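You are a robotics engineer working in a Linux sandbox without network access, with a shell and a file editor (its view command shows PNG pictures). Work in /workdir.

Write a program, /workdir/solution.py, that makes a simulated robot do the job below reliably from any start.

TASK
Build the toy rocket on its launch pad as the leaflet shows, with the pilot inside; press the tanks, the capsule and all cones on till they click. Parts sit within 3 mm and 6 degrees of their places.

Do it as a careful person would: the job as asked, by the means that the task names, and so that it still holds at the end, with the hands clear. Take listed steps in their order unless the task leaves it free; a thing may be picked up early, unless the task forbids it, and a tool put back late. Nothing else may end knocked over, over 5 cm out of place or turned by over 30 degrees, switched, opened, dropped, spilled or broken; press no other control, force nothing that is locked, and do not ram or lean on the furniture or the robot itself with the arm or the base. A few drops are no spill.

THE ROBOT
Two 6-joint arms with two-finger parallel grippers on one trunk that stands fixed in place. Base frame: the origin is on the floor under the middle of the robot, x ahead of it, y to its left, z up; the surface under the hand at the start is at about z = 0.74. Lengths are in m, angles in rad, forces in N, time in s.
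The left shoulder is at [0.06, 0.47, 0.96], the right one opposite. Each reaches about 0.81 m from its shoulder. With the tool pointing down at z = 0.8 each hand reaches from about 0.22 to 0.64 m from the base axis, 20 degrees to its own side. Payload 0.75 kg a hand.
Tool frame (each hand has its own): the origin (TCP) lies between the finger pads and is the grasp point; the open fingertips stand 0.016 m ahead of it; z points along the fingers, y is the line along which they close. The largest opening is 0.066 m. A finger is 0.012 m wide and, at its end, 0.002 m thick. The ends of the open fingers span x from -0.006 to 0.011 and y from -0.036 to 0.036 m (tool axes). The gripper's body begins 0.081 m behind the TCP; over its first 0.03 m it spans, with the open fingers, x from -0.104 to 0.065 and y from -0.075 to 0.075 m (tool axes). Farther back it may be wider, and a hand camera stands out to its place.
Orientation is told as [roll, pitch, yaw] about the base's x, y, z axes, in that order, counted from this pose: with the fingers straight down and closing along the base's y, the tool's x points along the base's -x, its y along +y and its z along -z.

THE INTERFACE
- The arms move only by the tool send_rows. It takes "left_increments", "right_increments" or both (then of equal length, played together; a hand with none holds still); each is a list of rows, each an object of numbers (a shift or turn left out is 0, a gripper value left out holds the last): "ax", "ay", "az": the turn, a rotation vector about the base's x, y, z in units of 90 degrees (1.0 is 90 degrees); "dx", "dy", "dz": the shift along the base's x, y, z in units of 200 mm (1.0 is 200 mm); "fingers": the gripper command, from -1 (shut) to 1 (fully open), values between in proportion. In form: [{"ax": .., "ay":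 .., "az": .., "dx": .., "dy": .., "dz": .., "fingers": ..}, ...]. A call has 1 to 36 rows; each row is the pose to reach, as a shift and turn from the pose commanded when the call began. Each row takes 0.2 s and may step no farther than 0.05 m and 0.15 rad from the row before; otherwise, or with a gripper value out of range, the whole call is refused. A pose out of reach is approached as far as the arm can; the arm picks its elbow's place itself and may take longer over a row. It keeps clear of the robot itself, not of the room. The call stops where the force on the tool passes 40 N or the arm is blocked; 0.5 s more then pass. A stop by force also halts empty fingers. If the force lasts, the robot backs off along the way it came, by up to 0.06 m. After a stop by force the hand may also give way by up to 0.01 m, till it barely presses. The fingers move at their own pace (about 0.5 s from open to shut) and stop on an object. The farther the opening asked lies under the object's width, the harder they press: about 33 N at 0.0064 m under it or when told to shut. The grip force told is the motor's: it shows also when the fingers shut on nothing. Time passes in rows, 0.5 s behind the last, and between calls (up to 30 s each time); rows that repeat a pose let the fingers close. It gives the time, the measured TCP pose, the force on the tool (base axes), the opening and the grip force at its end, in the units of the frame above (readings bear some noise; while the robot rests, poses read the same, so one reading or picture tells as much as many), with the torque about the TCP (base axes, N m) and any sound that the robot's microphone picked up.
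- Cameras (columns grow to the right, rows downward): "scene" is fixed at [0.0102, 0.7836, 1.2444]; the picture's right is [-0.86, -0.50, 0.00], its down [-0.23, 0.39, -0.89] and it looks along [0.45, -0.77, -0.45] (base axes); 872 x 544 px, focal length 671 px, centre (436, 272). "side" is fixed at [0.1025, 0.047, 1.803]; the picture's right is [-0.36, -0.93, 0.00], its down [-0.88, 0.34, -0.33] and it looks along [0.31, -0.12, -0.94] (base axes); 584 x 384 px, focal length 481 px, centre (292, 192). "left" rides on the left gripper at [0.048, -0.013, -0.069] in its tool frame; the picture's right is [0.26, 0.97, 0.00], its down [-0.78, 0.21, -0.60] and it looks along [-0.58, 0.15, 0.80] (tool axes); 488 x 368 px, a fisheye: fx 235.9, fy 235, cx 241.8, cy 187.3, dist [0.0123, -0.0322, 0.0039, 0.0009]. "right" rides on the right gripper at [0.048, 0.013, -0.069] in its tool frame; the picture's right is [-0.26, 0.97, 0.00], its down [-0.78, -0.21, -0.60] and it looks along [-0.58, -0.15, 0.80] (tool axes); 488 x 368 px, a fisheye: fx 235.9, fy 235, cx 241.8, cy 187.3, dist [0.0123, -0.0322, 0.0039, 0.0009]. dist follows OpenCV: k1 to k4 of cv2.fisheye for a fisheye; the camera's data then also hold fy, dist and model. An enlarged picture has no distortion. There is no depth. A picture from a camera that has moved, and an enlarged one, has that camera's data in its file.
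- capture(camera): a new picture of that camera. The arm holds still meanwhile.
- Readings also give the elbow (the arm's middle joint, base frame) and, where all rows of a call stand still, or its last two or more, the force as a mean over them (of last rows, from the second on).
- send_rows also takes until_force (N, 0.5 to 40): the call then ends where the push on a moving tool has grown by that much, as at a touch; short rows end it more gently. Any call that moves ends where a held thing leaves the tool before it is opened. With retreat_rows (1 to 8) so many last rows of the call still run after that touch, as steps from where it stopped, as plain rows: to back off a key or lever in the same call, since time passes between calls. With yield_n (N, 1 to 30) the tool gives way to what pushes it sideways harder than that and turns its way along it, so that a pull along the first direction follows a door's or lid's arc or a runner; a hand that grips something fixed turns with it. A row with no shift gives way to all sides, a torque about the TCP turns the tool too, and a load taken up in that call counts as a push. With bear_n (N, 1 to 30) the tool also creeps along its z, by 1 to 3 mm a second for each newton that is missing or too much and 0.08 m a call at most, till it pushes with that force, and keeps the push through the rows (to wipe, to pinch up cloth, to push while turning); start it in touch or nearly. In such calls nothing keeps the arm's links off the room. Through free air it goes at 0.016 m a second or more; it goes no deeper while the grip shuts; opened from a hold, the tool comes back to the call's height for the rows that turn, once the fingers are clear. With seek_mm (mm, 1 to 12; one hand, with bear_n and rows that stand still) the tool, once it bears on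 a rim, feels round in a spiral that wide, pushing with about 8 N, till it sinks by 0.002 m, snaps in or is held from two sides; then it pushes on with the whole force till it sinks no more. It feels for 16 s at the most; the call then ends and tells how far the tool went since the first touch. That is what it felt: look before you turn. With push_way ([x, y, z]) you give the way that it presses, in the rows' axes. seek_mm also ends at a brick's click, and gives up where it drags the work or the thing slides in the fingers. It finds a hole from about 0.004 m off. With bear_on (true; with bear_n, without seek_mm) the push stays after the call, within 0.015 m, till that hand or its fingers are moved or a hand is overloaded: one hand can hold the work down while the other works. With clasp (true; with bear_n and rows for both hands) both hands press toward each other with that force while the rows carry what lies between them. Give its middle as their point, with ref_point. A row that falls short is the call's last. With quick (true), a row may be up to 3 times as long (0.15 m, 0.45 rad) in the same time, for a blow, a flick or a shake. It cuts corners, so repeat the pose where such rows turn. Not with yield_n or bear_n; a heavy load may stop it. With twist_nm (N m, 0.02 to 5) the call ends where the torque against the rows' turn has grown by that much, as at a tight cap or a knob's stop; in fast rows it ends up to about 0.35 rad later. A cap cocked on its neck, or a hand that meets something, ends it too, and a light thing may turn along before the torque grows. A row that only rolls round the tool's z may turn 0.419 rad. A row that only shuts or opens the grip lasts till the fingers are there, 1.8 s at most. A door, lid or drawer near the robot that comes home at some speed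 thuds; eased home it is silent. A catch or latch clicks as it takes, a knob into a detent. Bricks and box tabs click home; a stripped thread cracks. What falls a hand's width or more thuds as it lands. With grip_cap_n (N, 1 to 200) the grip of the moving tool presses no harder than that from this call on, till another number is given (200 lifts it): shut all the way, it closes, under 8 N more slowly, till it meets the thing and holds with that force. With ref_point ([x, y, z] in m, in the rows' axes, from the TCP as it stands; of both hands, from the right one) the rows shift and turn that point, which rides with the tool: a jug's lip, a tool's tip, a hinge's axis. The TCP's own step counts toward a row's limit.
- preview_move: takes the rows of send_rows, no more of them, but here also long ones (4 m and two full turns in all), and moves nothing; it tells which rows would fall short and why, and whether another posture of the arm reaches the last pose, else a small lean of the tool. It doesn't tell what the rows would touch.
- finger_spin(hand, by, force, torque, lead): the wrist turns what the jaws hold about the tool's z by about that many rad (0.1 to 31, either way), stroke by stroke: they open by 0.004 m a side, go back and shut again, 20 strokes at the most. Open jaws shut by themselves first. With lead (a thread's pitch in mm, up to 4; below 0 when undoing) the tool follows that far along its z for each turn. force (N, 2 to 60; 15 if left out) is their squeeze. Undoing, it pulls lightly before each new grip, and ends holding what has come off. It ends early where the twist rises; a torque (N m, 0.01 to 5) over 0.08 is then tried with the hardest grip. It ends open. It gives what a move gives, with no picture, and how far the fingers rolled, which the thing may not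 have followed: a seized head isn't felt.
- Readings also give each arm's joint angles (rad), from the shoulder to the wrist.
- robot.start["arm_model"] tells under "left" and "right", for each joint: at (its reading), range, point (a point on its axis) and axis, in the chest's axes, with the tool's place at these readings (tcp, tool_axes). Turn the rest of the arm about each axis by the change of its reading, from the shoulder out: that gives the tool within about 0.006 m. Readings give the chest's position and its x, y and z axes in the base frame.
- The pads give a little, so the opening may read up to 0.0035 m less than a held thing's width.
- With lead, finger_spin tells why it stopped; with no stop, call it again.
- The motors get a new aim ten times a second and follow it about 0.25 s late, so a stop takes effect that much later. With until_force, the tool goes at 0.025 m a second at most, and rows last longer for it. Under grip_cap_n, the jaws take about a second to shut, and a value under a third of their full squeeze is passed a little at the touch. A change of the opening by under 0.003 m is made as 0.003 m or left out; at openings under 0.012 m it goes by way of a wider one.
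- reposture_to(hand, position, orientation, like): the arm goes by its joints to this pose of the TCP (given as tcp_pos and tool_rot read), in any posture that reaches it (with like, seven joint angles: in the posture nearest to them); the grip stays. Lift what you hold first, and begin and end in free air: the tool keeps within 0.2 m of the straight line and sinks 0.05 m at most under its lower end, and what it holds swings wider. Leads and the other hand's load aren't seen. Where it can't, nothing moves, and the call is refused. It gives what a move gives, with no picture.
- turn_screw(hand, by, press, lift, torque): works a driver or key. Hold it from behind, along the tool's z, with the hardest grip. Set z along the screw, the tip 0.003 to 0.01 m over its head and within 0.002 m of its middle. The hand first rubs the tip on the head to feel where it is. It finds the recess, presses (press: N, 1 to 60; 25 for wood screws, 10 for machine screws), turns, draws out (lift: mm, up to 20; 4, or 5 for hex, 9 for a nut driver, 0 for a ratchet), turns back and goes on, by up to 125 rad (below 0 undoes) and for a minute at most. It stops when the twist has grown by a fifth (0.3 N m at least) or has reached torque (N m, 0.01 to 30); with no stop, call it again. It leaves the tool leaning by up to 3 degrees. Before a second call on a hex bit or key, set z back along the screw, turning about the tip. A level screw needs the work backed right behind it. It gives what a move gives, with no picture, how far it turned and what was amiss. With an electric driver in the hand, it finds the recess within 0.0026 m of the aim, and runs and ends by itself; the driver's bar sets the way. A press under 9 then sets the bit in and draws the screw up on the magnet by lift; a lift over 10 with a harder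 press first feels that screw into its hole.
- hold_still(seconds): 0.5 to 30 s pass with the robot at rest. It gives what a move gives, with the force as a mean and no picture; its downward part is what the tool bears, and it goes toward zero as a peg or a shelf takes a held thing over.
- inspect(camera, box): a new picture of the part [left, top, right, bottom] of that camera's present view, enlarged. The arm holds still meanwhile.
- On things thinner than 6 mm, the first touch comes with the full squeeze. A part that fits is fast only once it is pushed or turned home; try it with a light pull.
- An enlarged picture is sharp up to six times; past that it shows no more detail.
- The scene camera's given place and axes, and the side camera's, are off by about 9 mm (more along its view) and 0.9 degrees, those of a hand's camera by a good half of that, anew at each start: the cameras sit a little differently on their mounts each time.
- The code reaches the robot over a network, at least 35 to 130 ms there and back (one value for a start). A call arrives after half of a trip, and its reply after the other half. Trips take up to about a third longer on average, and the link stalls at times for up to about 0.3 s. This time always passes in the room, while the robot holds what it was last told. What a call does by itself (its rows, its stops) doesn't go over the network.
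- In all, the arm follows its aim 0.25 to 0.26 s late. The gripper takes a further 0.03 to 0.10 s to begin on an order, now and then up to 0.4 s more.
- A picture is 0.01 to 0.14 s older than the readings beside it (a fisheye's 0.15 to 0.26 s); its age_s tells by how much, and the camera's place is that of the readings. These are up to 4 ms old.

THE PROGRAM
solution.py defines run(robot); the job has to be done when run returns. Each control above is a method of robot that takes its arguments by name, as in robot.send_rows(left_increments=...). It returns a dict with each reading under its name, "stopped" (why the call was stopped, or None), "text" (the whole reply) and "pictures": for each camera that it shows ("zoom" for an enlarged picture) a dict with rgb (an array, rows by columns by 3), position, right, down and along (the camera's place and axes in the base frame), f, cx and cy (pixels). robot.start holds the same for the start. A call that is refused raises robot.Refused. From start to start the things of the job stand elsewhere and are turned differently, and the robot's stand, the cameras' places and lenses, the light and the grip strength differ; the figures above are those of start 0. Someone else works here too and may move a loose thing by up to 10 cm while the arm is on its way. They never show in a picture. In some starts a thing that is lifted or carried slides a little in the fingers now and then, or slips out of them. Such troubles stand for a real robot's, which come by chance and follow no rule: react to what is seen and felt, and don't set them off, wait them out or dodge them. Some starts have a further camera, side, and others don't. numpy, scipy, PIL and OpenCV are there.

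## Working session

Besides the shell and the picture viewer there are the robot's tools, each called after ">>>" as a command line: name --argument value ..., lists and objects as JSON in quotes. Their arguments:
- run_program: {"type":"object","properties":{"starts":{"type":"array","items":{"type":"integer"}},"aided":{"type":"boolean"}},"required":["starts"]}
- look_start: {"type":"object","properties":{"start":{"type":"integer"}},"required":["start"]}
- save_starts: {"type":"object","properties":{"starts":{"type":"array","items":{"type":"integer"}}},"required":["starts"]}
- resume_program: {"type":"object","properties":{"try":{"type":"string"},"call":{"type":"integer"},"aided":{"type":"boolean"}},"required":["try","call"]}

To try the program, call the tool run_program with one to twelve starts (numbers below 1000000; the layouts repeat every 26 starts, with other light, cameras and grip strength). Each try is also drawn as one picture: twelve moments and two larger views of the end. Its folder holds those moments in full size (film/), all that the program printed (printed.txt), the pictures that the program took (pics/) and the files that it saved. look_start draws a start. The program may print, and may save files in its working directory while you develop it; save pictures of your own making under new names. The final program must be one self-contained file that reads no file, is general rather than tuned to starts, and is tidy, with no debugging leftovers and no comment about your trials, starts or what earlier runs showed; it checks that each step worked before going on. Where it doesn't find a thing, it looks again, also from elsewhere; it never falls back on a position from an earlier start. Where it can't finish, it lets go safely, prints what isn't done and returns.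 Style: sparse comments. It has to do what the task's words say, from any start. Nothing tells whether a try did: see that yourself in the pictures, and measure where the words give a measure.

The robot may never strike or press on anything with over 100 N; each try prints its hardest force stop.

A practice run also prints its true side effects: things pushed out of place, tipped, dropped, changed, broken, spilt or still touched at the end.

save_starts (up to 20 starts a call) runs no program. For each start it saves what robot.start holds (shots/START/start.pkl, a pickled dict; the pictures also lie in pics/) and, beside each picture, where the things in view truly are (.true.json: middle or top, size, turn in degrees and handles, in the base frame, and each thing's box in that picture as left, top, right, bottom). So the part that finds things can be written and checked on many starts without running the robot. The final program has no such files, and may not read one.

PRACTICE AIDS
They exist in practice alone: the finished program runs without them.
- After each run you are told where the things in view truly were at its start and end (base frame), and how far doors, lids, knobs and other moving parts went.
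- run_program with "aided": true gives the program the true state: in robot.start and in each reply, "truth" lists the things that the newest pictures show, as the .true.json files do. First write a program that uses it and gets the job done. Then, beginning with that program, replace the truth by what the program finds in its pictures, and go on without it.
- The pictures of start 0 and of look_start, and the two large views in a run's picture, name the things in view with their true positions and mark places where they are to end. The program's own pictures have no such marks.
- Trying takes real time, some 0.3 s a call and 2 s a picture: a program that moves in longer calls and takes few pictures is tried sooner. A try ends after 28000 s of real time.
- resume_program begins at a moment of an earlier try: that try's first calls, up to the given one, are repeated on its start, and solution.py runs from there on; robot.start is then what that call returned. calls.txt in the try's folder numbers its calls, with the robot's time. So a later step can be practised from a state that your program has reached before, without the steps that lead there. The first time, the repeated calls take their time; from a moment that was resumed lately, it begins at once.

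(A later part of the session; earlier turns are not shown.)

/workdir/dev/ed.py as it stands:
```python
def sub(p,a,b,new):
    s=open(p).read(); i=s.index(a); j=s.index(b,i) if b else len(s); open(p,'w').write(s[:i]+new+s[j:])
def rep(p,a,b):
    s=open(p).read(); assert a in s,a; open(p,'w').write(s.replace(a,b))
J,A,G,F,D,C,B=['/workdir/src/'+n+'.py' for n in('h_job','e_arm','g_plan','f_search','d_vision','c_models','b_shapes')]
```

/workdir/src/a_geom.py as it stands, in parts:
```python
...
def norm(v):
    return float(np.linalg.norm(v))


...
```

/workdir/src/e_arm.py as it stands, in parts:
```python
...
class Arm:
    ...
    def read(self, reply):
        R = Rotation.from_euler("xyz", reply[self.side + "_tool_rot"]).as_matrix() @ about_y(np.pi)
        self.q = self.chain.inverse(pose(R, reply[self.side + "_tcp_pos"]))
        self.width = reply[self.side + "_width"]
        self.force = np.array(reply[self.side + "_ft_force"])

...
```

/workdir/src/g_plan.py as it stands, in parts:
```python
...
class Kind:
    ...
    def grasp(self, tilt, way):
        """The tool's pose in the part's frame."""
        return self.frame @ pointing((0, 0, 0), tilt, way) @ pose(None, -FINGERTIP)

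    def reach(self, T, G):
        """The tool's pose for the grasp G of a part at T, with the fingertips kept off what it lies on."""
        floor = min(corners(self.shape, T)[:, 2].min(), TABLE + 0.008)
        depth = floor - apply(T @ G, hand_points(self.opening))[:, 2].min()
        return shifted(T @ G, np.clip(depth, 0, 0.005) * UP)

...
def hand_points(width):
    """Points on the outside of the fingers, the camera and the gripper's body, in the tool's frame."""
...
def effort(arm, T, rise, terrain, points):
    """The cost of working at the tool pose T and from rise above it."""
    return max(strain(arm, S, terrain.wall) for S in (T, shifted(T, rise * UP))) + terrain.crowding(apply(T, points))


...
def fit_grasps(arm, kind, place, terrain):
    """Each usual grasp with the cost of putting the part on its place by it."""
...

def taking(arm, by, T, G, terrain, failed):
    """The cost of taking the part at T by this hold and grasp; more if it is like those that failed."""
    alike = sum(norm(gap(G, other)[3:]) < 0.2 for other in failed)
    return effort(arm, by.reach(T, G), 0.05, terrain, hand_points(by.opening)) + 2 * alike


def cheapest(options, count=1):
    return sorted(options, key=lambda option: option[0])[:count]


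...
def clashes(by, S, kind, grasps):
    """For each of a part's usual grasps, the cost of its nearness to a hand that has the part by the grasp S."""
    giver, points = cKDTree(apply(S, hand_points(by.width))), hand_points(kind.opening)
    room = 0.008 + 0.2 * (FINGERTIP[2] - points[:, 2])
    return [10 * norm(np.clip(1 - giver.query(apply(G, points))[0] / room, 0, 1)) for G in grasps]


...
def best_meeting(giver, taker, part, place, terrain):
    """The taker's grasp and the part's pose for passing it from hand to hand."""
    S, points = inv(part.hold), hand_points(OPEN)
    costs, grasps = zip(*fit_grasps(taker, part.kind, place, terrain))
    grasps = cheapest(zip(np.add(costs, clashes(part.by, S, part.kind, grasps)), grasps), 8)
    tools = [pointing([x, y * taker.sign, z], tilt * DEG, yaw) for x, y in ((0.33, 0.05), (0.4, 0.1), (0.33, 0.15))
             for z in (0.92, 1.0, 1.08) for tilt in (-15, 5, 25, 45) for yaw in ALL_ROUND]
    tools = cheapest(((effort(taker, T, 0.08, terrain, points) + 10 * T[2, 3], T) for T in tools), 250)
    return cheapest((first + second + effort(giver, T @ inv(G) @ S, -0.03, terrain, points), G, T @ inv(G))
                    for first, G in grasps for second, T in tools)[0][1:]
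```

```bash
cd /workdir; cat runs/029*/log.txt runs/030*/log.txt runs/034*/log.txt | awk '/^== /{f=1} /^     sight/&&f{f=0; n[$2]++; if($3<0.6) print $2,$3}' | sort | tr '\n' ';'; echo; cd dev; cat > /tmp/x.py <<'EOF'
from ed import *
sub(G,'def taking(','def cheapest(','''def repeats(G, failed):
    """The cost of a grasp for being like those that failed."""
    return 2 * sum(norm(gap(G, other)[3:]) < 0.2 for other in failed)


def taking(arm, by, T, G, terrain, failed):
    """The cost of taking the part at T by this hold and grasp."""
    return effort(arm, by.reach(T, G), 0.05, terrain, hand_points(by.opening)) + repeats(G, failed)


''')
rep(G,'''    costs, grasps = zip(*fit_grasps(taker, part.kind, place, terrain))
    grasps = cheapest(zip(np.add(costs, clashes(part.by, S, part.kind, grasps)), grasps), 8)
''','''    costs, grasps = zip(*fit_grasps(taker, part.kind, place, terrain))
    costs = np.add(costs, clashes(part.by, S, part.kind, grasps)) + [3 * repeats(G, part.grasps) for G in grasps]
    grasps = cheapest(zip(costs, grasps), 8)
''')
EOF
PYTHONPATH=. python /tmp/x.py; cd ..; cat build.py; python build.py; awk 'length>120{print FILENAME": "FNR": "$0}' solution.py; python -m pyflakes solution.py 2>&1 | head
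```

```text
bell 0.39;bell 0.49;bell 0.59;booster 0.42;capsule 0.59;cone 0.01;cone 0.06;cone 0.48;fin 0.53;fin 0.59;pad 0.07;pad 0.59;tail 0.59;yoke 0.55;yoke 0.57;
import glob
head='''"""Builds the toy rocket on its launch pad.

The hand cameras find the parts by fitting their outlines, the pad serves to calibrate the arms, and each
part is lined up with its seat in pictures that show both before it is lowered and pressed home.
"""
'''
s=head+''.join(open(f).read() for f in sorted(glob.glob('/workdir/src/*.py')))
s=''.join(l for l in s.splitlines(True) if not l.rstrip().endswith('# dbg'))
open('/workdir/solution.py','w').write(s); compile(s,'solution.py','exec'); print(len(s.splitlines()),'lines')
1983 lines
solution.py: 173:                 facing = np.c_[o[0] * np.cos(a) + o[1] * np.sin(a) - r, np.full(n, o[2] - z)] @ self.normal[k - 1:k + 1].T
solution.py: 960:     starts = [view.pose @ pose(R) @ seen for R in best_shifts(view, shape, seen, hidden, reach / norm(seen[:3, 3]), tries)]
solution.py: 1127: HOLDER = Shape(slab([(-2, 0), (-2, 20), (9, 20), (9, 0)], 7, GREY), slab([(23, 0), (23, 12), (43, 12), (43, 0)], 8, GREY))
solution.py: 1211:             for x in np.linspace(-2 - 0.34 * (16 - z), 9 + 0.2 * (16 - z), 3) for y in (1, min(2 + 0.43 * (16 - z), 25))]
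solution.py: 1268:     return min((effort(arm, place @ spun(yaw) @ inv(hold), kind.entry + 0.02, terrain, points), yaw) for yaw in kind.yaws)
solution.py: 1825:         firsts = [min((strain(arm, p.T @ G, self.wall) for p in self.loose if p.kind is kind), default=0) for G in grasps]
solution.py: 1859:         part = min(self.known(kind), key=lambda p: plan(p)[0] + 30 * lean(p.T) if norm(gap(p.T, self.pad.T)[:2]) > 0.06 else 0)
python3.13: No module named pyflakes
```

```bash
cd /workdir; cat src/a_geom.py src/b_shapes.py src/c_models.py
```

```text
import functools
import itertools

import cv2
import numpy as np
from scipy.optimize import least_squares, linear_sum_assignment
from scipy.spatial import ConvexHull, cKDTree
from scipy.spatial.transform import Rotation

MM = 0.001
UP = np.array([0.0, 0.0, 1.0])
DEG = np.pi / 180


def rot(v):
    return cv2.Rodrigues(np.asarray(v, float).reshape(3, 1))[0]


def rvec(R):
    return Rotation.from_matrix(R).as_rotvec()


def pose(R=None, p=(0, 0, 0)):
    T = np.eye(4)
    if R is not None:
        T[:3, :3] = R
    T[:3, 3] = p
    return T


def upright(p, yaw=0.0):
    return pose(rot([0, 0, yaw]), p)


def spun(yaw):
    return upright((0, 0, 0), yaw)


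def raised(T, height):
    """T moved along its own z."""
    return T @ pose(None, height * UP)


def inv(T):
    return pose(T[:3, :3].T, -T[:3, :3].T @ T[:3, 3])


def apply(T, P):
    return np.asarray(P, float) @ T[:3, :3].T + T[:3, 3]


def shifted(T, d):
    return pose(T[:3, :3], T[:3, 3] + d)


def nudged(T, x):
    """T moved by x[:3] and turned by x[3:] about its own origin, in the outer frame's axes."""
    return pose(rot(x[3:]) @ T[:3, :3], T[:3, 3] + x[:3])


def turned(T, turn, point):
    """T turned by an outer rotation vector about a point of its own."""
    return pose(rot(turn) @ T[:3, :3], apply(T, point)) @ pose(None, -np.asarray(point))


def gap(A, B):
    """The nudge that takes B to A."""
    return np.r_[A[:3, 3] - B[:3, 3], rvec(A[:3, :3] @ B[:3, :3].T)]


def norm(v):
    return float(np.linalg.norm(v))


def unit(v):
    v = np.asarray(v, float)
    return v / (np.linalg.norm(v, axis=-1, keepdims=True) + 1e-12)


def ortho(M):
    u, _, v = np.linalg.svd(M)
    return u @ v


def wrap(a, period=2 * np.pi):
    return (a + period / 2) % period - period / 2


def heading(v):
    return float(np.arctan2(v[1], v[0]))


def level(a):
    return np.array([np.cos(a), np.sin(a), 0.0])


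def swing(a, b):
    """The least turn that takes direction a to direction b."""
    c = np.cross(a, b)
    return rot(unit(c) * np.arctan2(norm(c), np.dot(a, b)))


def lean(T):
    return float(np.arccos(np.clip(T[2, 2], -1, 1)))


def cross_matrix(v):
    return np.array([[0, -v[2], v[1]], [v[2], 0, -v[0]], [-v[1], v[0], 0]])


# ---------------------------------------------------------------- solids (given in mm)

NOTHING, YELLOW, ORANGE, RED, BLUE, GREEN, WHITE, GREY, BLACK, WOOD, FINGER = range(11)


def along_lines(A, B, step):
    """Evenly spaced points on the lines from A to B, with their directions."""
    if not len(A):
        return np.zeros((0, 3)), np.zeros((0, 3))
    n = np.maximum(1, np.round(np.linalg.norm(B - A, axis=1) / step)).astype(int)
    i = np.repeat(np.arange(len(A)), n)
    s = (np.arange(n.sum()) - np.repeat(np.cumsum(n) - n, n) + 0.5) / n[i]
    return A[i] + (B - A)[i] * s[:, None], unit(B - A)[i]


class Lathe:
    """A turned solid. Each (r, z, colour) starts a band; the outline runs up the outside."""

    def __init__(self, outline, at=(0, 0)):
        self.at = np.array([at[0], at[1], 0]) * MM
        rz = np.array([p[:2] for p in outline], float) * MM
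        self.a, self.b = rz[:-1], rz[1:]
        self.colour = np.array([p[2] for p in outline[:-1]])
        d = unit(self.b - self.a)
        self.normal = np.c_[d[:, 1], -d[:, 0]]
        sharp = ((d[:-1] * d[1:]).sum(1) < np.cos(12 * DEG)) | (self.colour[:-1] != self.colour[1:])
        self.rings = [(k, *rz[k], crease) for k, crease in enumerate([True, *sharp, True]) if rz[k, 0] > 0.3 * MM]
        self.corners = np.array([[r * np.cos(a), r * np.sin(a), z] for r, z in rz
                                 for a in np.arange(12) * np.pi / 6]) + self.at

    def cast(self, eye, rays):
        o = eye - self.at
        (r0, z0), (r1, z1) = self.a.T, self.b.T
        dx, dy, dz = rays.T[:, :, None]
        flat = np.abs(z1 - z0) < 1e-7
        k = (r1 - r0) / np.where(flat, 1, z1 - z0)
        ro = r0 + k * (o[2] - z0)
        A = dx * dx + dy * dy - (k * dz) ** 2
        B = o[0] * dx + o[1] * dy - ro * k * dz
        C = o[0] ** 2 + o[1] ** 2 - ro ** 2
        with np.errstate(all="ignore"):
            t = (-B - np.sign(z1 - z0) * np.sqrt(B * B - A * C)) / A
            z = o[2] + t * dz
            good = (z - z0) * (z - z1) <= 0
            t = np.where(flat, (z0 - o[2]) / dz, t)
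            r = np.hypot(o[0] + t * dx, o[1] + t * dy)
            good = np.where(flat, (r - r0) * (r - r1) <= 0, good) & (t > 0)
        t = np.where(good, t, np.inf)
        return t.min(1), self.colour[t.argmin(1)]

    def edges(self, eye, step):
        o = eye - self.at
        P, D = [], []
        for k, r, z, crease in self.rings:
            n = max(8, int(round(2 * np.pi * r / step)))
            a = (np.arange(n) + 0.5) * 2 * np.pi / n
            if not crease:
                facing = np.c_[o[0] * np.cos(a) + o[1] * np.sin(a) - r, np.full(n, o[2] - z)] @ self.normal[k - 1:k + 1].T
                a = a[facing.prod(1) < 0]
            P.append(np.c_[r * np.cos(a), r * np.sin(a), np.full(len(a), z)])
            D.append(np.c_[-np.sin(a), np.cos(a), 0 * a])
        nr, nz = self.normal.T
        with np.errstate(all="ignore"):
            c = (nr * self.a[:, 0] + nz * (self.a[:, 1] - o[2])) / (nr * np.hypot(o[0], o[1]))
        grazed = (nr > 0.05) & (np.abs(c) < 1)
        for side in (-1, 1):
            a = heading(o) + side * np.arccos(c[grazed])
            A, B = (np.c_[e[grazed, 0] * np.cos(a), e[grazed, 0] * np.sin(a), e[grazed, 1]]
                    for e in (self.a, self.b))
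            p, d = along_lines(A, B, step)
            P.append(p)
            D.append(d)
        return np.vstack(P) + self.at, np.vstack(D)


class Hull:
    """A convex solid."""

    def __init__(self, points, colour):
        self.corners = np.array(points, float) * MM
        self.colour = colour
        hull = ConvexHull(self.corners)
        eq = hull.equations
        self.planes = eq[np.unique(eq.round(6) + 0.0, axis=0, return_index=True)[1]]
        lines = sorted((tuple(sorted(np.delete(hull.simplices[i], k))), i, j)
                       for i, near in enumerate(hull.neighbors) for k, j in enumerate(near)
                       if i < j and eq[i, :3] @ eq[j, :3] < 0.9999)
        self.lines = np.array([l[0] for l in lines])
        self.faces = eq[[l[1:] for l in lines], :]

    def cast(self, eye, rays):
        rate = rays @ self.planes[:, :3].T
        with np.errstate(all="ignore"):
            t = -(self.planes[:, :3] @ eye + self.planes[:, 3]) / rate
        near = np.where(rate < 0, t, -np.inf).max(1)
        far = np.where(rate >= 0, t, np.inf).min(1)
        return np.where((near < far) & (far > 0), np.maximum(near, 1e-4), np.inf), np.full(len(rays), self.colour)

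    def edges(self, eye, step):
        front = self.faces[..., :3] @ eye + self.faces[..., 3] > 0
        sharp = (self.faces[:, 0, :3] * self.faces[:, 1, :3]).sum(1) < np.cos(24 * DEG)
        lines = self.lines[(front[:, 0] != front[:, 1]) | (front[:, 0] & sharp)]
        return along_lines(self.corners[lines[:, 0]], self.corners[lines[:, 1]], step)


class Plate:
    """Closed outlines (outer and holes) drawn out from z0 to z1."""

    def __init__(self, loops, z0, z1, colour):
        loops = [np.array(l, float) * MM for l in loops]
        self.a = np.vstack(loops)
        self.b = np.vstack([np.roll(l, -1, 0) for l in loops])
        self.before = np.vstack([np.roll(l, 1, 0) for l in loops])
        self.z = np.array([z0, z1]) * MM
        self.colour = colour
        self.corners = np.vstack([np.c_[self.a, np.full(len(self.a), z)] for z in self.z])

    def cast(self, eye, rays):
        e, w = self.b - self.a, self.a - eye[:2]
        dx, dy, dz = rays.T[:, :, None]
        with np.errstate(all="ignore"):
            det = dx * e[:, 1] - dy * e[:, 0]
            t = (w[:, 0] * e[:, 1] - w[:, 1] * e[:, 0]) / det
            s = (w[:, 0] * dy - w[:, 1] * dx) / det
            crossed = (s >= 0) & (s < 1)
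            z = eye[2] + t * dz
            wall = np.where(crossed & (t > 0) & (z >= self.z[0]) & (z <= self.z[1]), t, np.inf).min(1)
            cap = (self.z[int(eye[2] > self.z.mean())] - eye[2]) / dz
        inside = ((crossed & (t > cap)).sum(1) % 2 == 1) & (cap[:, 0] > 0)
        return np.minimum(wall, np.where(inside, cap[:, 0], np.inf)), np.full(len(rays), self.colour)

    def edges(self, eye, step):
        u, v, w = unit(self.a - self.before), unit(self.b - self.a), self.a - eye[:2]
        grazed = (u[:, 0] * w[:, 1] - u[:, 1] * w[:, 0]) * (v[:, 0] * w[:, 1] - v[:, 1] * w[:, 0]) < 0
        posts = self.a[grazed | ((u * v).sum(1) < np.cos(35 * DEG))]

        def at(P, z):
            return np.c_[P, np.full(len(P), z)]

        z0, z1 = self.z
        return along_lines(np.vstack([at(self.a, z0), at(self.a, z1), at(posts, z0)]),
                           np.vstack([at(self.b, z0), at(self.b, z1), at(posts, z1)]), step)


class Placed:
    """A whole shape at a pose, as one solid of a larger shape."""

    def __init__(self, shape, T):
        self.shape, self.T, self.back = shape, T, inv(T)
        self.corners = apply(T, shape.corners)

    def cast(self, eye, rays):
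        return self.shape.cast(apply(self.back, eye), rays @ self.T[:3, :3])

    def edges(self, eye, step):
        P, D = self.shape.edges(apply(self.back, eye), step)
        return apply(self.T, P), D @ self.T[:3, :3].T


class Shape:
    def __init__(self, *solids):
        self.solids = solids
        self.balls = []
        for s in solids:
            middle = (s.corners.min(0) + s.corners.max(0)) / 2
            self.balls.append((middle, 1.05 * np.linalg.norm(s.corners - middle, axis=1).max()))
        corners = np.vstack([s.corners for s in solids])
        self.corners = corners[ConvexHull(corners).vertices]
        self.middle = (corners.min(0) + corners.max(0)) / 2
        self.radius = np.linalg.norm(corners - self.middle, axis=1).max()

    def cast(self, eye, rays):
        """Distance and colour of the first hit along each unit ray."""
        depth, colour = np.full(len(rays), np.inf), np.zeros(len(rays), int)
        for solid, (middle, radius) in zip(self.solids, self.balls):
            to = middle - eye
            i = np.flatnonzero(to @ to - (rays @ to) ** 2 < radius ** 2)
            if len(i):
                t, c = solid.cast(eye, rays[i])
                nearer = t < depth[i]
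                depth[i[nearer]], colour[i[nearer]] = t[nearer], c[nearer]
        return depth, colour

    def edges(self, eye, step):
        P, D = zip(*(s.edges(eye, step) for s in self.solids))
        return np.vstack(P), np.vstack(D)



# ---------------------------------------------------------------- the kit and the gripper

def stud(r, z0, z1, colour, bevel=1.5):
    return [(r, z0, colour), (r, z1 - bevel, colour), (r - bevel, z1, colour), (0, z1, colour)]


def square(half, z):
    return [(x * half, y * half, z) for x in (-1, 1) for y in (-1, 1)]


def arc(r, a0, a1, n, x=0.0):
    return [(x + r * np.cos(a), r * np.sin(a)) for a in np.linspace(a0, a1, n)]


def ogive(r, top, tip):
    curve = [(tip + (r - tip) * (1 - 0.48 * s - 0.52 * s ** 3.1), 10 + (top - 10) * s, RED)
             for s in np.linspace(0, 1, 8)]
    return Shape(Lathe([(0, 0, RED), (r, 0, RED), *curve, (0, top, RED)]))


def slotted_drum():
    a = np.arcsin(2.35 / 26)
    slot = [(21.4, -2.35), (21.4, -4.7), (16.5, -4.7), (16.5, 4.7), (21.4, 4.7), (21.4, 2.35)]
    quarter = np.array(slot + arc(26, a, np.pi / 2 - a, 9))
    return np.vstack([quarter @ rot([0, 0, (k + 0.5) * np.pi / 2])[:2, :2].T for k in range(4)])


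def yoke_outline():
    half = arc(13, -np.pi / 2, np.pi / 2, 11, 41) + arc(26, np.pi / 6, 5 * np.pi / 6, 14)
    holes = [arc(r, 0, 2 * np.pi, n, x)[:-1] for r, n, x in ((11.5, 21, 0), (6.6, 15, -41), (6.6, 15, 41))]
    return [half + [(-x, -y) for x, y in half], *holes]


def slab(outline, half, colour):
    return Hull([(x, y, z) for x, z in outline for y in (-half, half)], colour)


SHAPES = {
    "pad": Shape(Hull([(x, y, z) for x, y in arc(80, np.pi / 6, 11 * np.pi / 6, 6) for z in (6, 16)], YELLOW),
                 Lathe([(11, 16, GREY), (11, 36, GREY), (0, 36, GREY)]),
                 Hull(square(8, 36) + square(8, 54) + square(6.5, 57), GREY),
                 *[Lathe(stud(5, 16, 30, GREY), (x, 0)) for x in (-41, 41)]),
    "bell": Shape(Lathe([(12.5, 0, BLACK), (22, 0, BLACK), (17, 11, BLACK), (17, 20, BLACK), (12.5, 20, BLACK),
                         (12.5, 0, BLACK)])),
    "tail": Shape(Plate([slotted_drum()], 0, 44, WHITE), Lathe(stud(11, 44, 54, WHITE))),
    "fin": Shape(Hull([(x, y, z) for x in (0, 4) for y in (-4.4, 4.4) for z in (24.5, 62)]
                      + [(x, y, 22) for x in (1.2, 2.8) for y in (-2.4, 2.4)], RED),
                 slab([(3.5, 27), (3.5, 62), (10, 62), (10, 27)], 2, RED),
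                 slab([(9.99, 62), (43, 24), (43, 0), (33, 0), (9.99, 27)], 2, RED)),
    "fuel": Shape(Lathe([(0, 0, ORANGE), (26, 0, ORANGE), (26, 40, ORANGE), *stud(11, 40, 56, ORANGE)])),
    "booster": Shape(Lathe([(0, 0, WHITE), (13, 0, WHITE), (13, 10, BLACK), (13, 16, WHITE), (13, 84, RED),
                            (13, 96, WHITE), (13, 104, WHITE), *stud(6, 104, 119, WHITE)])),
    "yoke": Shape(Plate(yoke_outline(), 0, 6, BLACK)),
    "cone": ogive(13, 30.1, 1.5),
    "oxygen": Shape(Lathe([(0, 0, WHITE), (26, 0, WHITE), (26, 12, BLUE), (26, 20, WHITE), (26, 32, WHITE),
                           *stud(11, 32, 42, WHITE)])),
    "adapter": Shape(Lathe([(0, 0, BLACK), (26, 0, BLACK), (26, 11, BLACK), (19, 20, BLACK),
                            *stud(11, 20, 30, BLACK)])),
    "capsule": Shape(Lathe([(0, 0, BLUE), (19, 0, BLUE), (19, 14.8, WHITE), (19, 20.8, BLUE), (19, 26, BLUE),
                            (11, 26, BLUE), (11, 33.3, BLUE), (10.3, 34, BLUE), (9, 34, BLUE), (9, 13, BLUE),
                            (0, 13, BLUE)])),
    "pilot": Shape(Lathe([(0, 0, GREEN), (7.7, 0, GREEN), (7.7, 16.2, GREEN), (5.1, 19.2, GREEN), (7.65, 21.8, GREEN),
                          (7.65, 23.2, WOOD), (7.65, 27.3, GREEN), (7.65, 28.4, GREEN), (4.1, 31.6, GREEN),
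                          (0, 31.6, GREEN)])),
    "nose": ogive(19, 42.3, 1.8),
}


def fingers(width):
    """The two fingers in the tool's frame at this opening."""
    solids = []
    for side in (-1, 1):
        def solid(outline):
            return Hull([(x, side * (width / MM / 2 + y), z) for x, z in outline
                         for y in (-0.33 + 0.094 * (16 - z), min(0.18 + 0.428 * (16 - z), 25))], FINGER)

        solids += [solid([(-2, 16), (8.8, 16), (20.6, -42), (23.5, -56), (-26.2, -56), (-21.5, -42)]),
                   solid([(20, -40), (27, -45), (27, -51), (8, -58)]),
                   solid([(-12.6, -56.5), (23.8, -56.5), (23.8, -81), (-12.6, -81)])]
    return Shape(*solids)
```

```bash
cd /workdir; sed -n '1,24p;66,240p' src/d_vision.py
```

```text
# ---------------------------------------------------------------- pictures and model fitting

def ramp(x, lo, hi):
    return np.clip((x - lo) / (hi - lo), 0, 1)


def colour_maps(rgb):
    """For each colour of the kit, how well each pixel agrees with it (0 to 1)."""
    top, low = rgb.max(2), rgb.min(2)
    sat = (top - low) / (top + 10)
    hue = cv2.cvtColor(rgb, cv2.COLOR_RGB2HSV)[..., 0]

    def tint(middle, half, soft, least):
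        return ramp(np.abs(wrap(hue - middle, 360)), half + soft, half) * ramp(sat, least - 0.15, least)

    pale = ramp(sat, 0.42, 0.25)
    black = np.maximum(ramp(top, 45, 25), ramp(top, 130, 60) * pale)
    red = np.maximum(tint(0, 10, 7, 0.5), tint(2, 9, 4, 0.24) * ramp(top, 80, 120))
    return np.stack([np.ones_like(top), tint(50, 9, 6, 0.35), tint(18, 8, 6, 0.62), red,
                     tint(225, 20, 15, 0.42), tint(125, 40, 15, 0.42), pale * ramp(top, 35, 70),
                     pale * ramp(top, 235, 200), black, tint(30, 8, 7, 0.35) * ramp(sat, 0.85, 0.7), black], 2)


    def agrees(self, uv, colour, beside):
        """How well these pixels show a colour; the unknown background is taken to differ from a hue beside it."""
        u, v = np.moveaxis(np.clip(np.round(uv), 0, self.size - 1).astype(int), -1, 0)
        behind = (colour == NOTHING) & (beside <= GREEN)
        return self.colours[v, u, colour] / 255 - 0.7 * behind * self.colours[v, u, beside] / 255

    def tint(self, colour):
        return self.colours[..., colour] / np.float32(255)


def cast(bodies, rays):
    """Distance, colour and number of the first of the (shape, pose) bodies on each ray."""
    depth, colour, which = np.full(len(rays), np.inf), np.zeros(len(rays), int), np.full(len(rays), -1)
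    for k, (shape, T) in enumerate(bodies):
        t, c = shape.cast(-T[:3, 3] @ T[:3, :3], rays @ T[:3, :3])
        nearer = t < depth
        depth[nearer], colour[nearer], which[nearer] = t[nearer], c[nearer], k
    return depth, colour, which


class Outline:
    """The edge points of a body that a view should show, with the colours on their two sides."""

    def __init__(self, view, shape, T, others=(), pixels=7.0):
        self.view = view
        middle = apply(T, shape.middle)
        near = view.project(np.array([middle, middle + norm(middle) * 0.01 * unit(np.cross(middle, [0, 1, 0.1]))]))
        self.scale = max(norm(near[1] - near[0]), 0.5) / (norm(middle) * 0.01)
        self.step = max(pixels / self.scale, shape.radius / 70)
        P, D = shape.edges(-T[:3, 3] @ T[:3, :3], self.step)
        X = apply(T, P)
        uv = view.project(X)
        tangent = view.project(X + 1e-5 * D @ T[:3, :3].T) - uv
        i = np.flatnonzero(view.inside(uv, 4) & (X[:, 2] > 0.005)
                           & (np.linalg.norm(tangent, axis=1) > 0.25e-5 * self.scale))
        normal = unit(tangent[i])[:, ::-1] * [1, -1]
        rays = view.rays(np.vstack([uv[i] + s * normal for s in (-0.3, 0.3, -2.5, 2.5)]))
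        depth, colour, which = (a.reshape(4, -1) for a in cast([(shape, T), *others], rays))
        behind = depth[:2] - np.linalg.norm(X[i], axis=1)
        slack = 0.25 * MM + 1.2 / self.scale
        seen = behind.max(0) > -slack
        self.rim = (which[0] == 0) != (which[1] == 0)
        seen &= ~((colour[2:] == FINGER).any(0) & (colour[2:] == BLACK).any(0))
        self.index = i[seen]
        self.points, self.uv, self.normal = P[self.index], uv[self.index], normal[seen]
        self.sides, self.rim = colour[2:, seen], self.rim[seen]
        self.strong = (self.sides[0] != self.sides[1])
        self.weight = np.where(self.strong, 1.0, 0.4)
        alike = (self.normal @ self.normal.T) ** 2 @ self.weight / max(self.weight.sum(), 1)
        self.weight *= np.clip(0.5 / (alike + 1e-6), 1, 4)

    def scan(self, reach):
        """For each point and each whole offset along its normal: edge strength and likeness."""
        view = self.view
        s = np.arange(-reach - 3, reach + 4)
        uv = self.uv[:, None] + s[None, :, None] * self.normal[:, None]
        across = 1.5 * (self.normal[:, ::-1] * [1, -1])[:, None]
        rgb = (view.sample(uv - across) + view.sample(uv) + view.sample(uv + across)) / 3
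        slope = np.linalg.norm(rgb[:, 2:] - rgb[:, :-2], axis=2)
        contrast = (slope / (rgb[:, 1:-1].mean(2) + 40))[:, 2:-2]
        a, b = self.sides[..., None]
        fits = view.agrees(uv[:, :-6], a, b) * view.agrees(uv[:, 6:], b, a)
        likeness = contrast ** 2 / (contrast ** 2 + 0.12 ** 2) * (0.1 + 0.9 * fits) * view.inside(uv[:, 3:-3], 1)
        return slope[:, 1:-1], likeness

    def candidates(self, reach):
        """The sub-pixel offsets of the edges near each point, with their likeness."""
        slope, likeness = self.scan(reach)
        a, b, c = slope[:, :-2], slope[:, 1:-1], slope[:, 2:]
        peak = (b > a) & (b >= c)
        offset = np.arange(-reach, reach + 1) + np.where(peak, 0.5 * (a - c) / np.minimum(a - 2 * b + c, -1e-6), 0)
        return offset, likeness * peak * (b / (b.max(1, keepdims=True) + 1e-6)) ** 0.3

    def offsets(self, T):
        """How far the points have moved along their normals at pose T, and the rates of that."""
        X = apply(T, self.points)
        uv = self.view.project(X)
        rate = np.stack([((self.view.project(X + 1e-6 * e) - uv) * self.normal).sum(1) for e in np.eye(3)], 1) * 1e6
        return ((uv - self.uv) * self.normal).sum(1), np.c_[rate, np.cross(X - T[:3, 3], rate)]


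def blend(offset, likeness, moved, sigma):
    """The likely edge offset from each point and how much to trust it."""
    d = offset - moved[:, None]
    w = likeness * np.exp(-0.5 * (d / sigma) ** 2)
    total = w.sum(1)
    return (w * d).sum(1) / (total + 1e-9), total / (total + 0.15)


def spread(T, shift, tilt, spin, axis=None):
    """The stiffness of a belief in pose T: its uncertainty in place, across its axis and about it."""
    axis = T[:3, 2] if axis is None else axis
    K = np.zeros((6, 6))
    K[:3, :3] = np.eye(3) / shift ** 2
    K[3:, 3:] = np.eye(3) / tilt ** 2 + np.outer(axis, axis) * (spin ** -2 - tilt ** -2)
    return K


class Fit:
    """A body's pose refined against its edges in views (view, frame to camera, other bodies)."""

    def __init__(self, shape, T, views, belief, stiffness, reaches=(16, 8, 4, 3)):
        self.info = stiffness
        for reach in reaches:
            sets = []
            for view, C, others in views:
                line = Outline(view, shape, C @ T, [(s, C @ P) for s, P in others], 7.0 if reach > 4 else 5.0)
                if len(line.points) >= 5:
                    sets.append((line, C, *line.candidates(reach)))
            for sigma in np.geomspace(reach * 0.5, max(0.7, reach * 0.15), 5):
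                H, g = stiffness.copy(), stiffness @ gap(belief, T)
                for line, C, offset, likeness in sets:
                    moved, J = line.offsets(C @ T)
                    J = np.c_[J[:, :3] @ C[:3, :3], J[:, 3:] @ C[:3, :3]]
                    error, trust = blend(offset, likeness, moved, sigma)
                    w = trust * line.weight / (1.5 * sigma) ** 2
                    H += J.T @ (J * w[:, None])
                    g += J.T @ (w * error)
                T = nudged(T, np.linalg.solve(H, g))
                self.info = H
        self.T = T
        self.points = np.vstack([np.zeros((0, 3))] + [s[0].points for s in sets])
        self.weight = np.concatenate([[]] + [s[0].weight for s in sets])
        self.strong = np.concatenate([[]] + [s[0].strong for s in sets]) > 0
        self.trust = np.concatenate([[]] + [blend(offset, likeness, line.offsets(C @ T)[0], 1.0)[1]
                                            for line, C, offset, likeness in sets])
        self.count, self.score = self.weight.sum(), self.share(self.weight > 0)

    def share(self, chosen):
        """How well the chosen edge points are borne out by the pictures."""
        return float(self.weight[chosen] @ self.trust[chosen] / max(self.weight[chosen].sum(), 10))


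def best_shifts(view, shape, T, others, reach, count=1):
    """The turns of the line of sight, within reach (rad), at which a body best fits the picture."""
    line = Outline(view, shape, T, others)
    if line.strong.sum() < 8:
        return []
    middle = apply(T, shape.middle)
    pixels = reach * norm(middle) * line.scale
    size = shape.radius * line.scale
    cell = max(1.0, min(size / 25, 6.0), pixels / 45)
    small = cv2.resize(view.rgb, None, fx=1 / cell, fy=1 / cell, interpolation=cv2.INTER_AREA)
    tints = np.dstack([cv2.resize(view.tint(k), small.shape[1::-1], interpolation=cv2.INTER_AREA)
                       for k in range(view.colours.shape[2])])
    n = int(np.ceil(pixels / cell))
    m = n + 5
    small = np.pad(small, ((m, m), (m, m), (0, 0)), "edge")
    tints = np.pad(tints, ((m, m), (m, m), (0, 0)), constant_values=0.5)
    total = np.zeros((2 * n + 1, 2 * n + 1), np.float32)
    chosen = np.flatnonzero(line.strong)
    for i in chosen[::len(chosen) // 150 + 1]:
        ends = np.round((line.uv[i] + 0.5) / cell - 0.5 + np.outer([-1.6, 1.6], line.normal[i])).astype(int) + m
        a, b = (np.s_[v - n:v + n + 1, u - n:u + n + 1] for u, v in ends)
        contrast = np.linalg.norm(small[a] - small[b], axis=2) / ((small[a] + small[b]).mean(2) / 2 + 40)
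        fits = tints[a][..., line.sides[0, i]] * tints[b][..., line.sides[1, i]]
        total += line.weight[i] * contrast / (contrast + 0.25) * (0.1 + 0.9 * fits)
    y, x = np.mgrid[-n:n + 1, -n:n + 1]
    total = cv2.GaussianBlur(total, (0, 0), 0.8) * (1 - 0.15 * (x * x + y * y) / n ** 2)
    found = []
    for _ in range(count):
        v, u = np.unravel_index(total.argmax(), total.shape)
        uv = view.project(middle[None]) + cell * np.array([u - n, v - n])
        found.append(swing(unit(middle), view.rays(uv)[0]))
        total[np.hypot(x + n - u, y + n - v) < max(3, 0.2 * size / cell)] = 0
    return found
```

```bash
cd /workdir; cat > dev/unused.py <<'EOF'
import ast,collections,re
s=open('/workdir/solution.py').read(); t=ast.parse(s)
words=collections.Counter(re.findall(r'[A-Za-z_]\w*',re.sub(r'""".*?"""','',s,flags=re.S)))
loads={n.id for n in ast.walk(t) if isinstance(n,ast.Name) and isinstance(n.ctx,ast.Load)}|{n.attr for n in ast.walk(t) if isinstance(n,ast.Attribute) and isinstance(n.ctx,ast.Load)}
for n in ast.walk(t):
    if isinstance(n,(ast.FunctionDef,ast.ClassDef)) and n.name not in loads and n.name not in('run','__init__'): print('def',n.name)
    if isinstance(n,ast.Attribute) and isinstance(n.ctx,ast.Store) and n.attr not in loads: print('attr',n.attr,n.lineno)
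    if isinstance(n,ast.FunctionDef):
        L={m.id for m in ast.walk(n) if isinstance(m,ast.Name) and isinstance(m.ctx,ast.Load)}
        for m in ast.walk(n):
            if isinstance(m,ast.Name) and isinstance(m.ctx,ast.Store) and m.id not in L and m.id!='_': print('local',n.name,m.id)
        for a in n.args.args:
            if a.arg not in L and a.arg not in('self','cls'): print('arg',n.name,a.arg)
        nd=len(n.args.defaults)
        if nd:
            names=[a.arg for a in n.args.args if a.arg not in('self','cls')]
            calls=[c for c in ast.walk(t) if isinstance(c,ast.Call) and getattr(c.func,'id',getattr(c.func,'attr',None))==n.name]
            for k,a in enumerate(names):
                if k>=len(names)-nd and calls and not any(len(c.args)>k or any(w.arg==a for w in c.keywords) or any(isinstance(x,ast.Starred) for x in c.args) for c in calls): print('default never given',n.name,a)
for n in t.body:
    if isinstance(n,ast.Assign):
        for m in ast.walk(n):
            if isinstance(m,ast.Name) and isinstance(m.ctx,ast.Store) and m.id not in loads: print('const',m.id)
    if isinstance(n,(ast.Import,ast.ImportFrom)):
        for a in n.names:
            if (a.asname or a.name) not in loads: print('import',a.name)
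EOF
python dev/unused.py; grep -n "\.rim\|\.index\b\|\.step\b\|\.scale\|\.info\|marks\|\.taken\|\.bound" solution.py | grep -v "Survey.index" | cut -c1-140; grep -n "#" solution.py | cut -c1-130; grep -n "print(" solution.py
```

```text
def cross_matrix
default never given stud bevel
default never given spread axis
default never given settle side
477:        self.scale = max(norm(near[1] - near[0]), 0.5) / (norm(middle) * 0.01)
478:        self.step = max(pixels / self.scale, shape.radius / 70)
479:        P, D = shape.edges(-T[:3, 3] @ T[:3, :3], self.step)
484:                           & (np.linalg.norm(tangent, axis=1) > 0.25e-5 * self.scale))
489:        slack = 0.25 * MM + 1.2 / self.scale
491:        self.rim = (which[0] == 0) != (which[1] == 0)
493:        self.index = i[seen]
494:        self.points, self.uv, self.normal = P[self.index], uv[self.index], normal[seen]
495:        self.sides, self.rim = colour[2:, seen], self.rim[seen]
552:        self.info = stiffness
569:                self.info = H
589:    pixels = reach * norm(middle) * line.scale
590:    size = shape.radius * line.scale
886:        doubt = 4 * np.linalg.inv(R @ found.info @ R.T) + np.diag(np.repeat([0.4 * MM, 0.2 * DEG], 3) ** 2)
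893:def calibrate(arms, marks):
894:    """Fits the arms' flaws and the landmarks' places to all sightings."""
906:        for mark, T in zip(marks, places):
912:    x = np.concatenate([arm.flaws for arm in arms] + [[TABLE]] + [[*m.T[:2, 3], heading(m.T[:3, 0])] for m in marks])
916:    for mark, T in zip(marks, places):
1340:        self.arm = self.by = self.taken = self.hold = self.gripped = self.bound = self.seat = None
1358:        self.loose, self.fixtures, self.built, self.marks = [], [], [], []
1462:        self.marks = [mark]
1463:        calibrate(list(self.arms.values()), self.marks)
1600:        part.arm, part.by, part.taken, part.snaps = arm, by, taken, arm.snaps
1768:        part.bound = place = place @ spun(best_seat(arm, kind, self.pad.T @ place, part.hold, self.terrain())[1])
1920:            part.seat = part.bound
1955:        part.T = shifted(resting(part.shape, (part.taken @ part.hold)[:3, :3]), spot + 0.002 * UP)
116:# ---------------------------------------------------------------- solids (given in mm)
305:# ---------------------------------------------------------------- the kit and the gripper
386:# ---------------------------------------------------------------- pictures and model fitting
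619:# ---------------------------------------------------------------- the arms
920:# ---------------------------------------------------------------- finding things
1124:# ---------------------------------------------------------------- planning
1195:# The leaflet's steps, each with its seats in the pad's frame.
1329:# ---------------------------------------------------------------- the job
1360:    # ---- the scene
1399:    # ---- finding things
1572:    # ---- taking
1630:    # ---- the pad
1681:    # ---- putting on
1888:    # ---- trouble
1945:                print(f"Trouble: {trouble}.")
1983:    print("Not done: " + "; ".join(undone) + "." if undone else "The rocket is built.")
```

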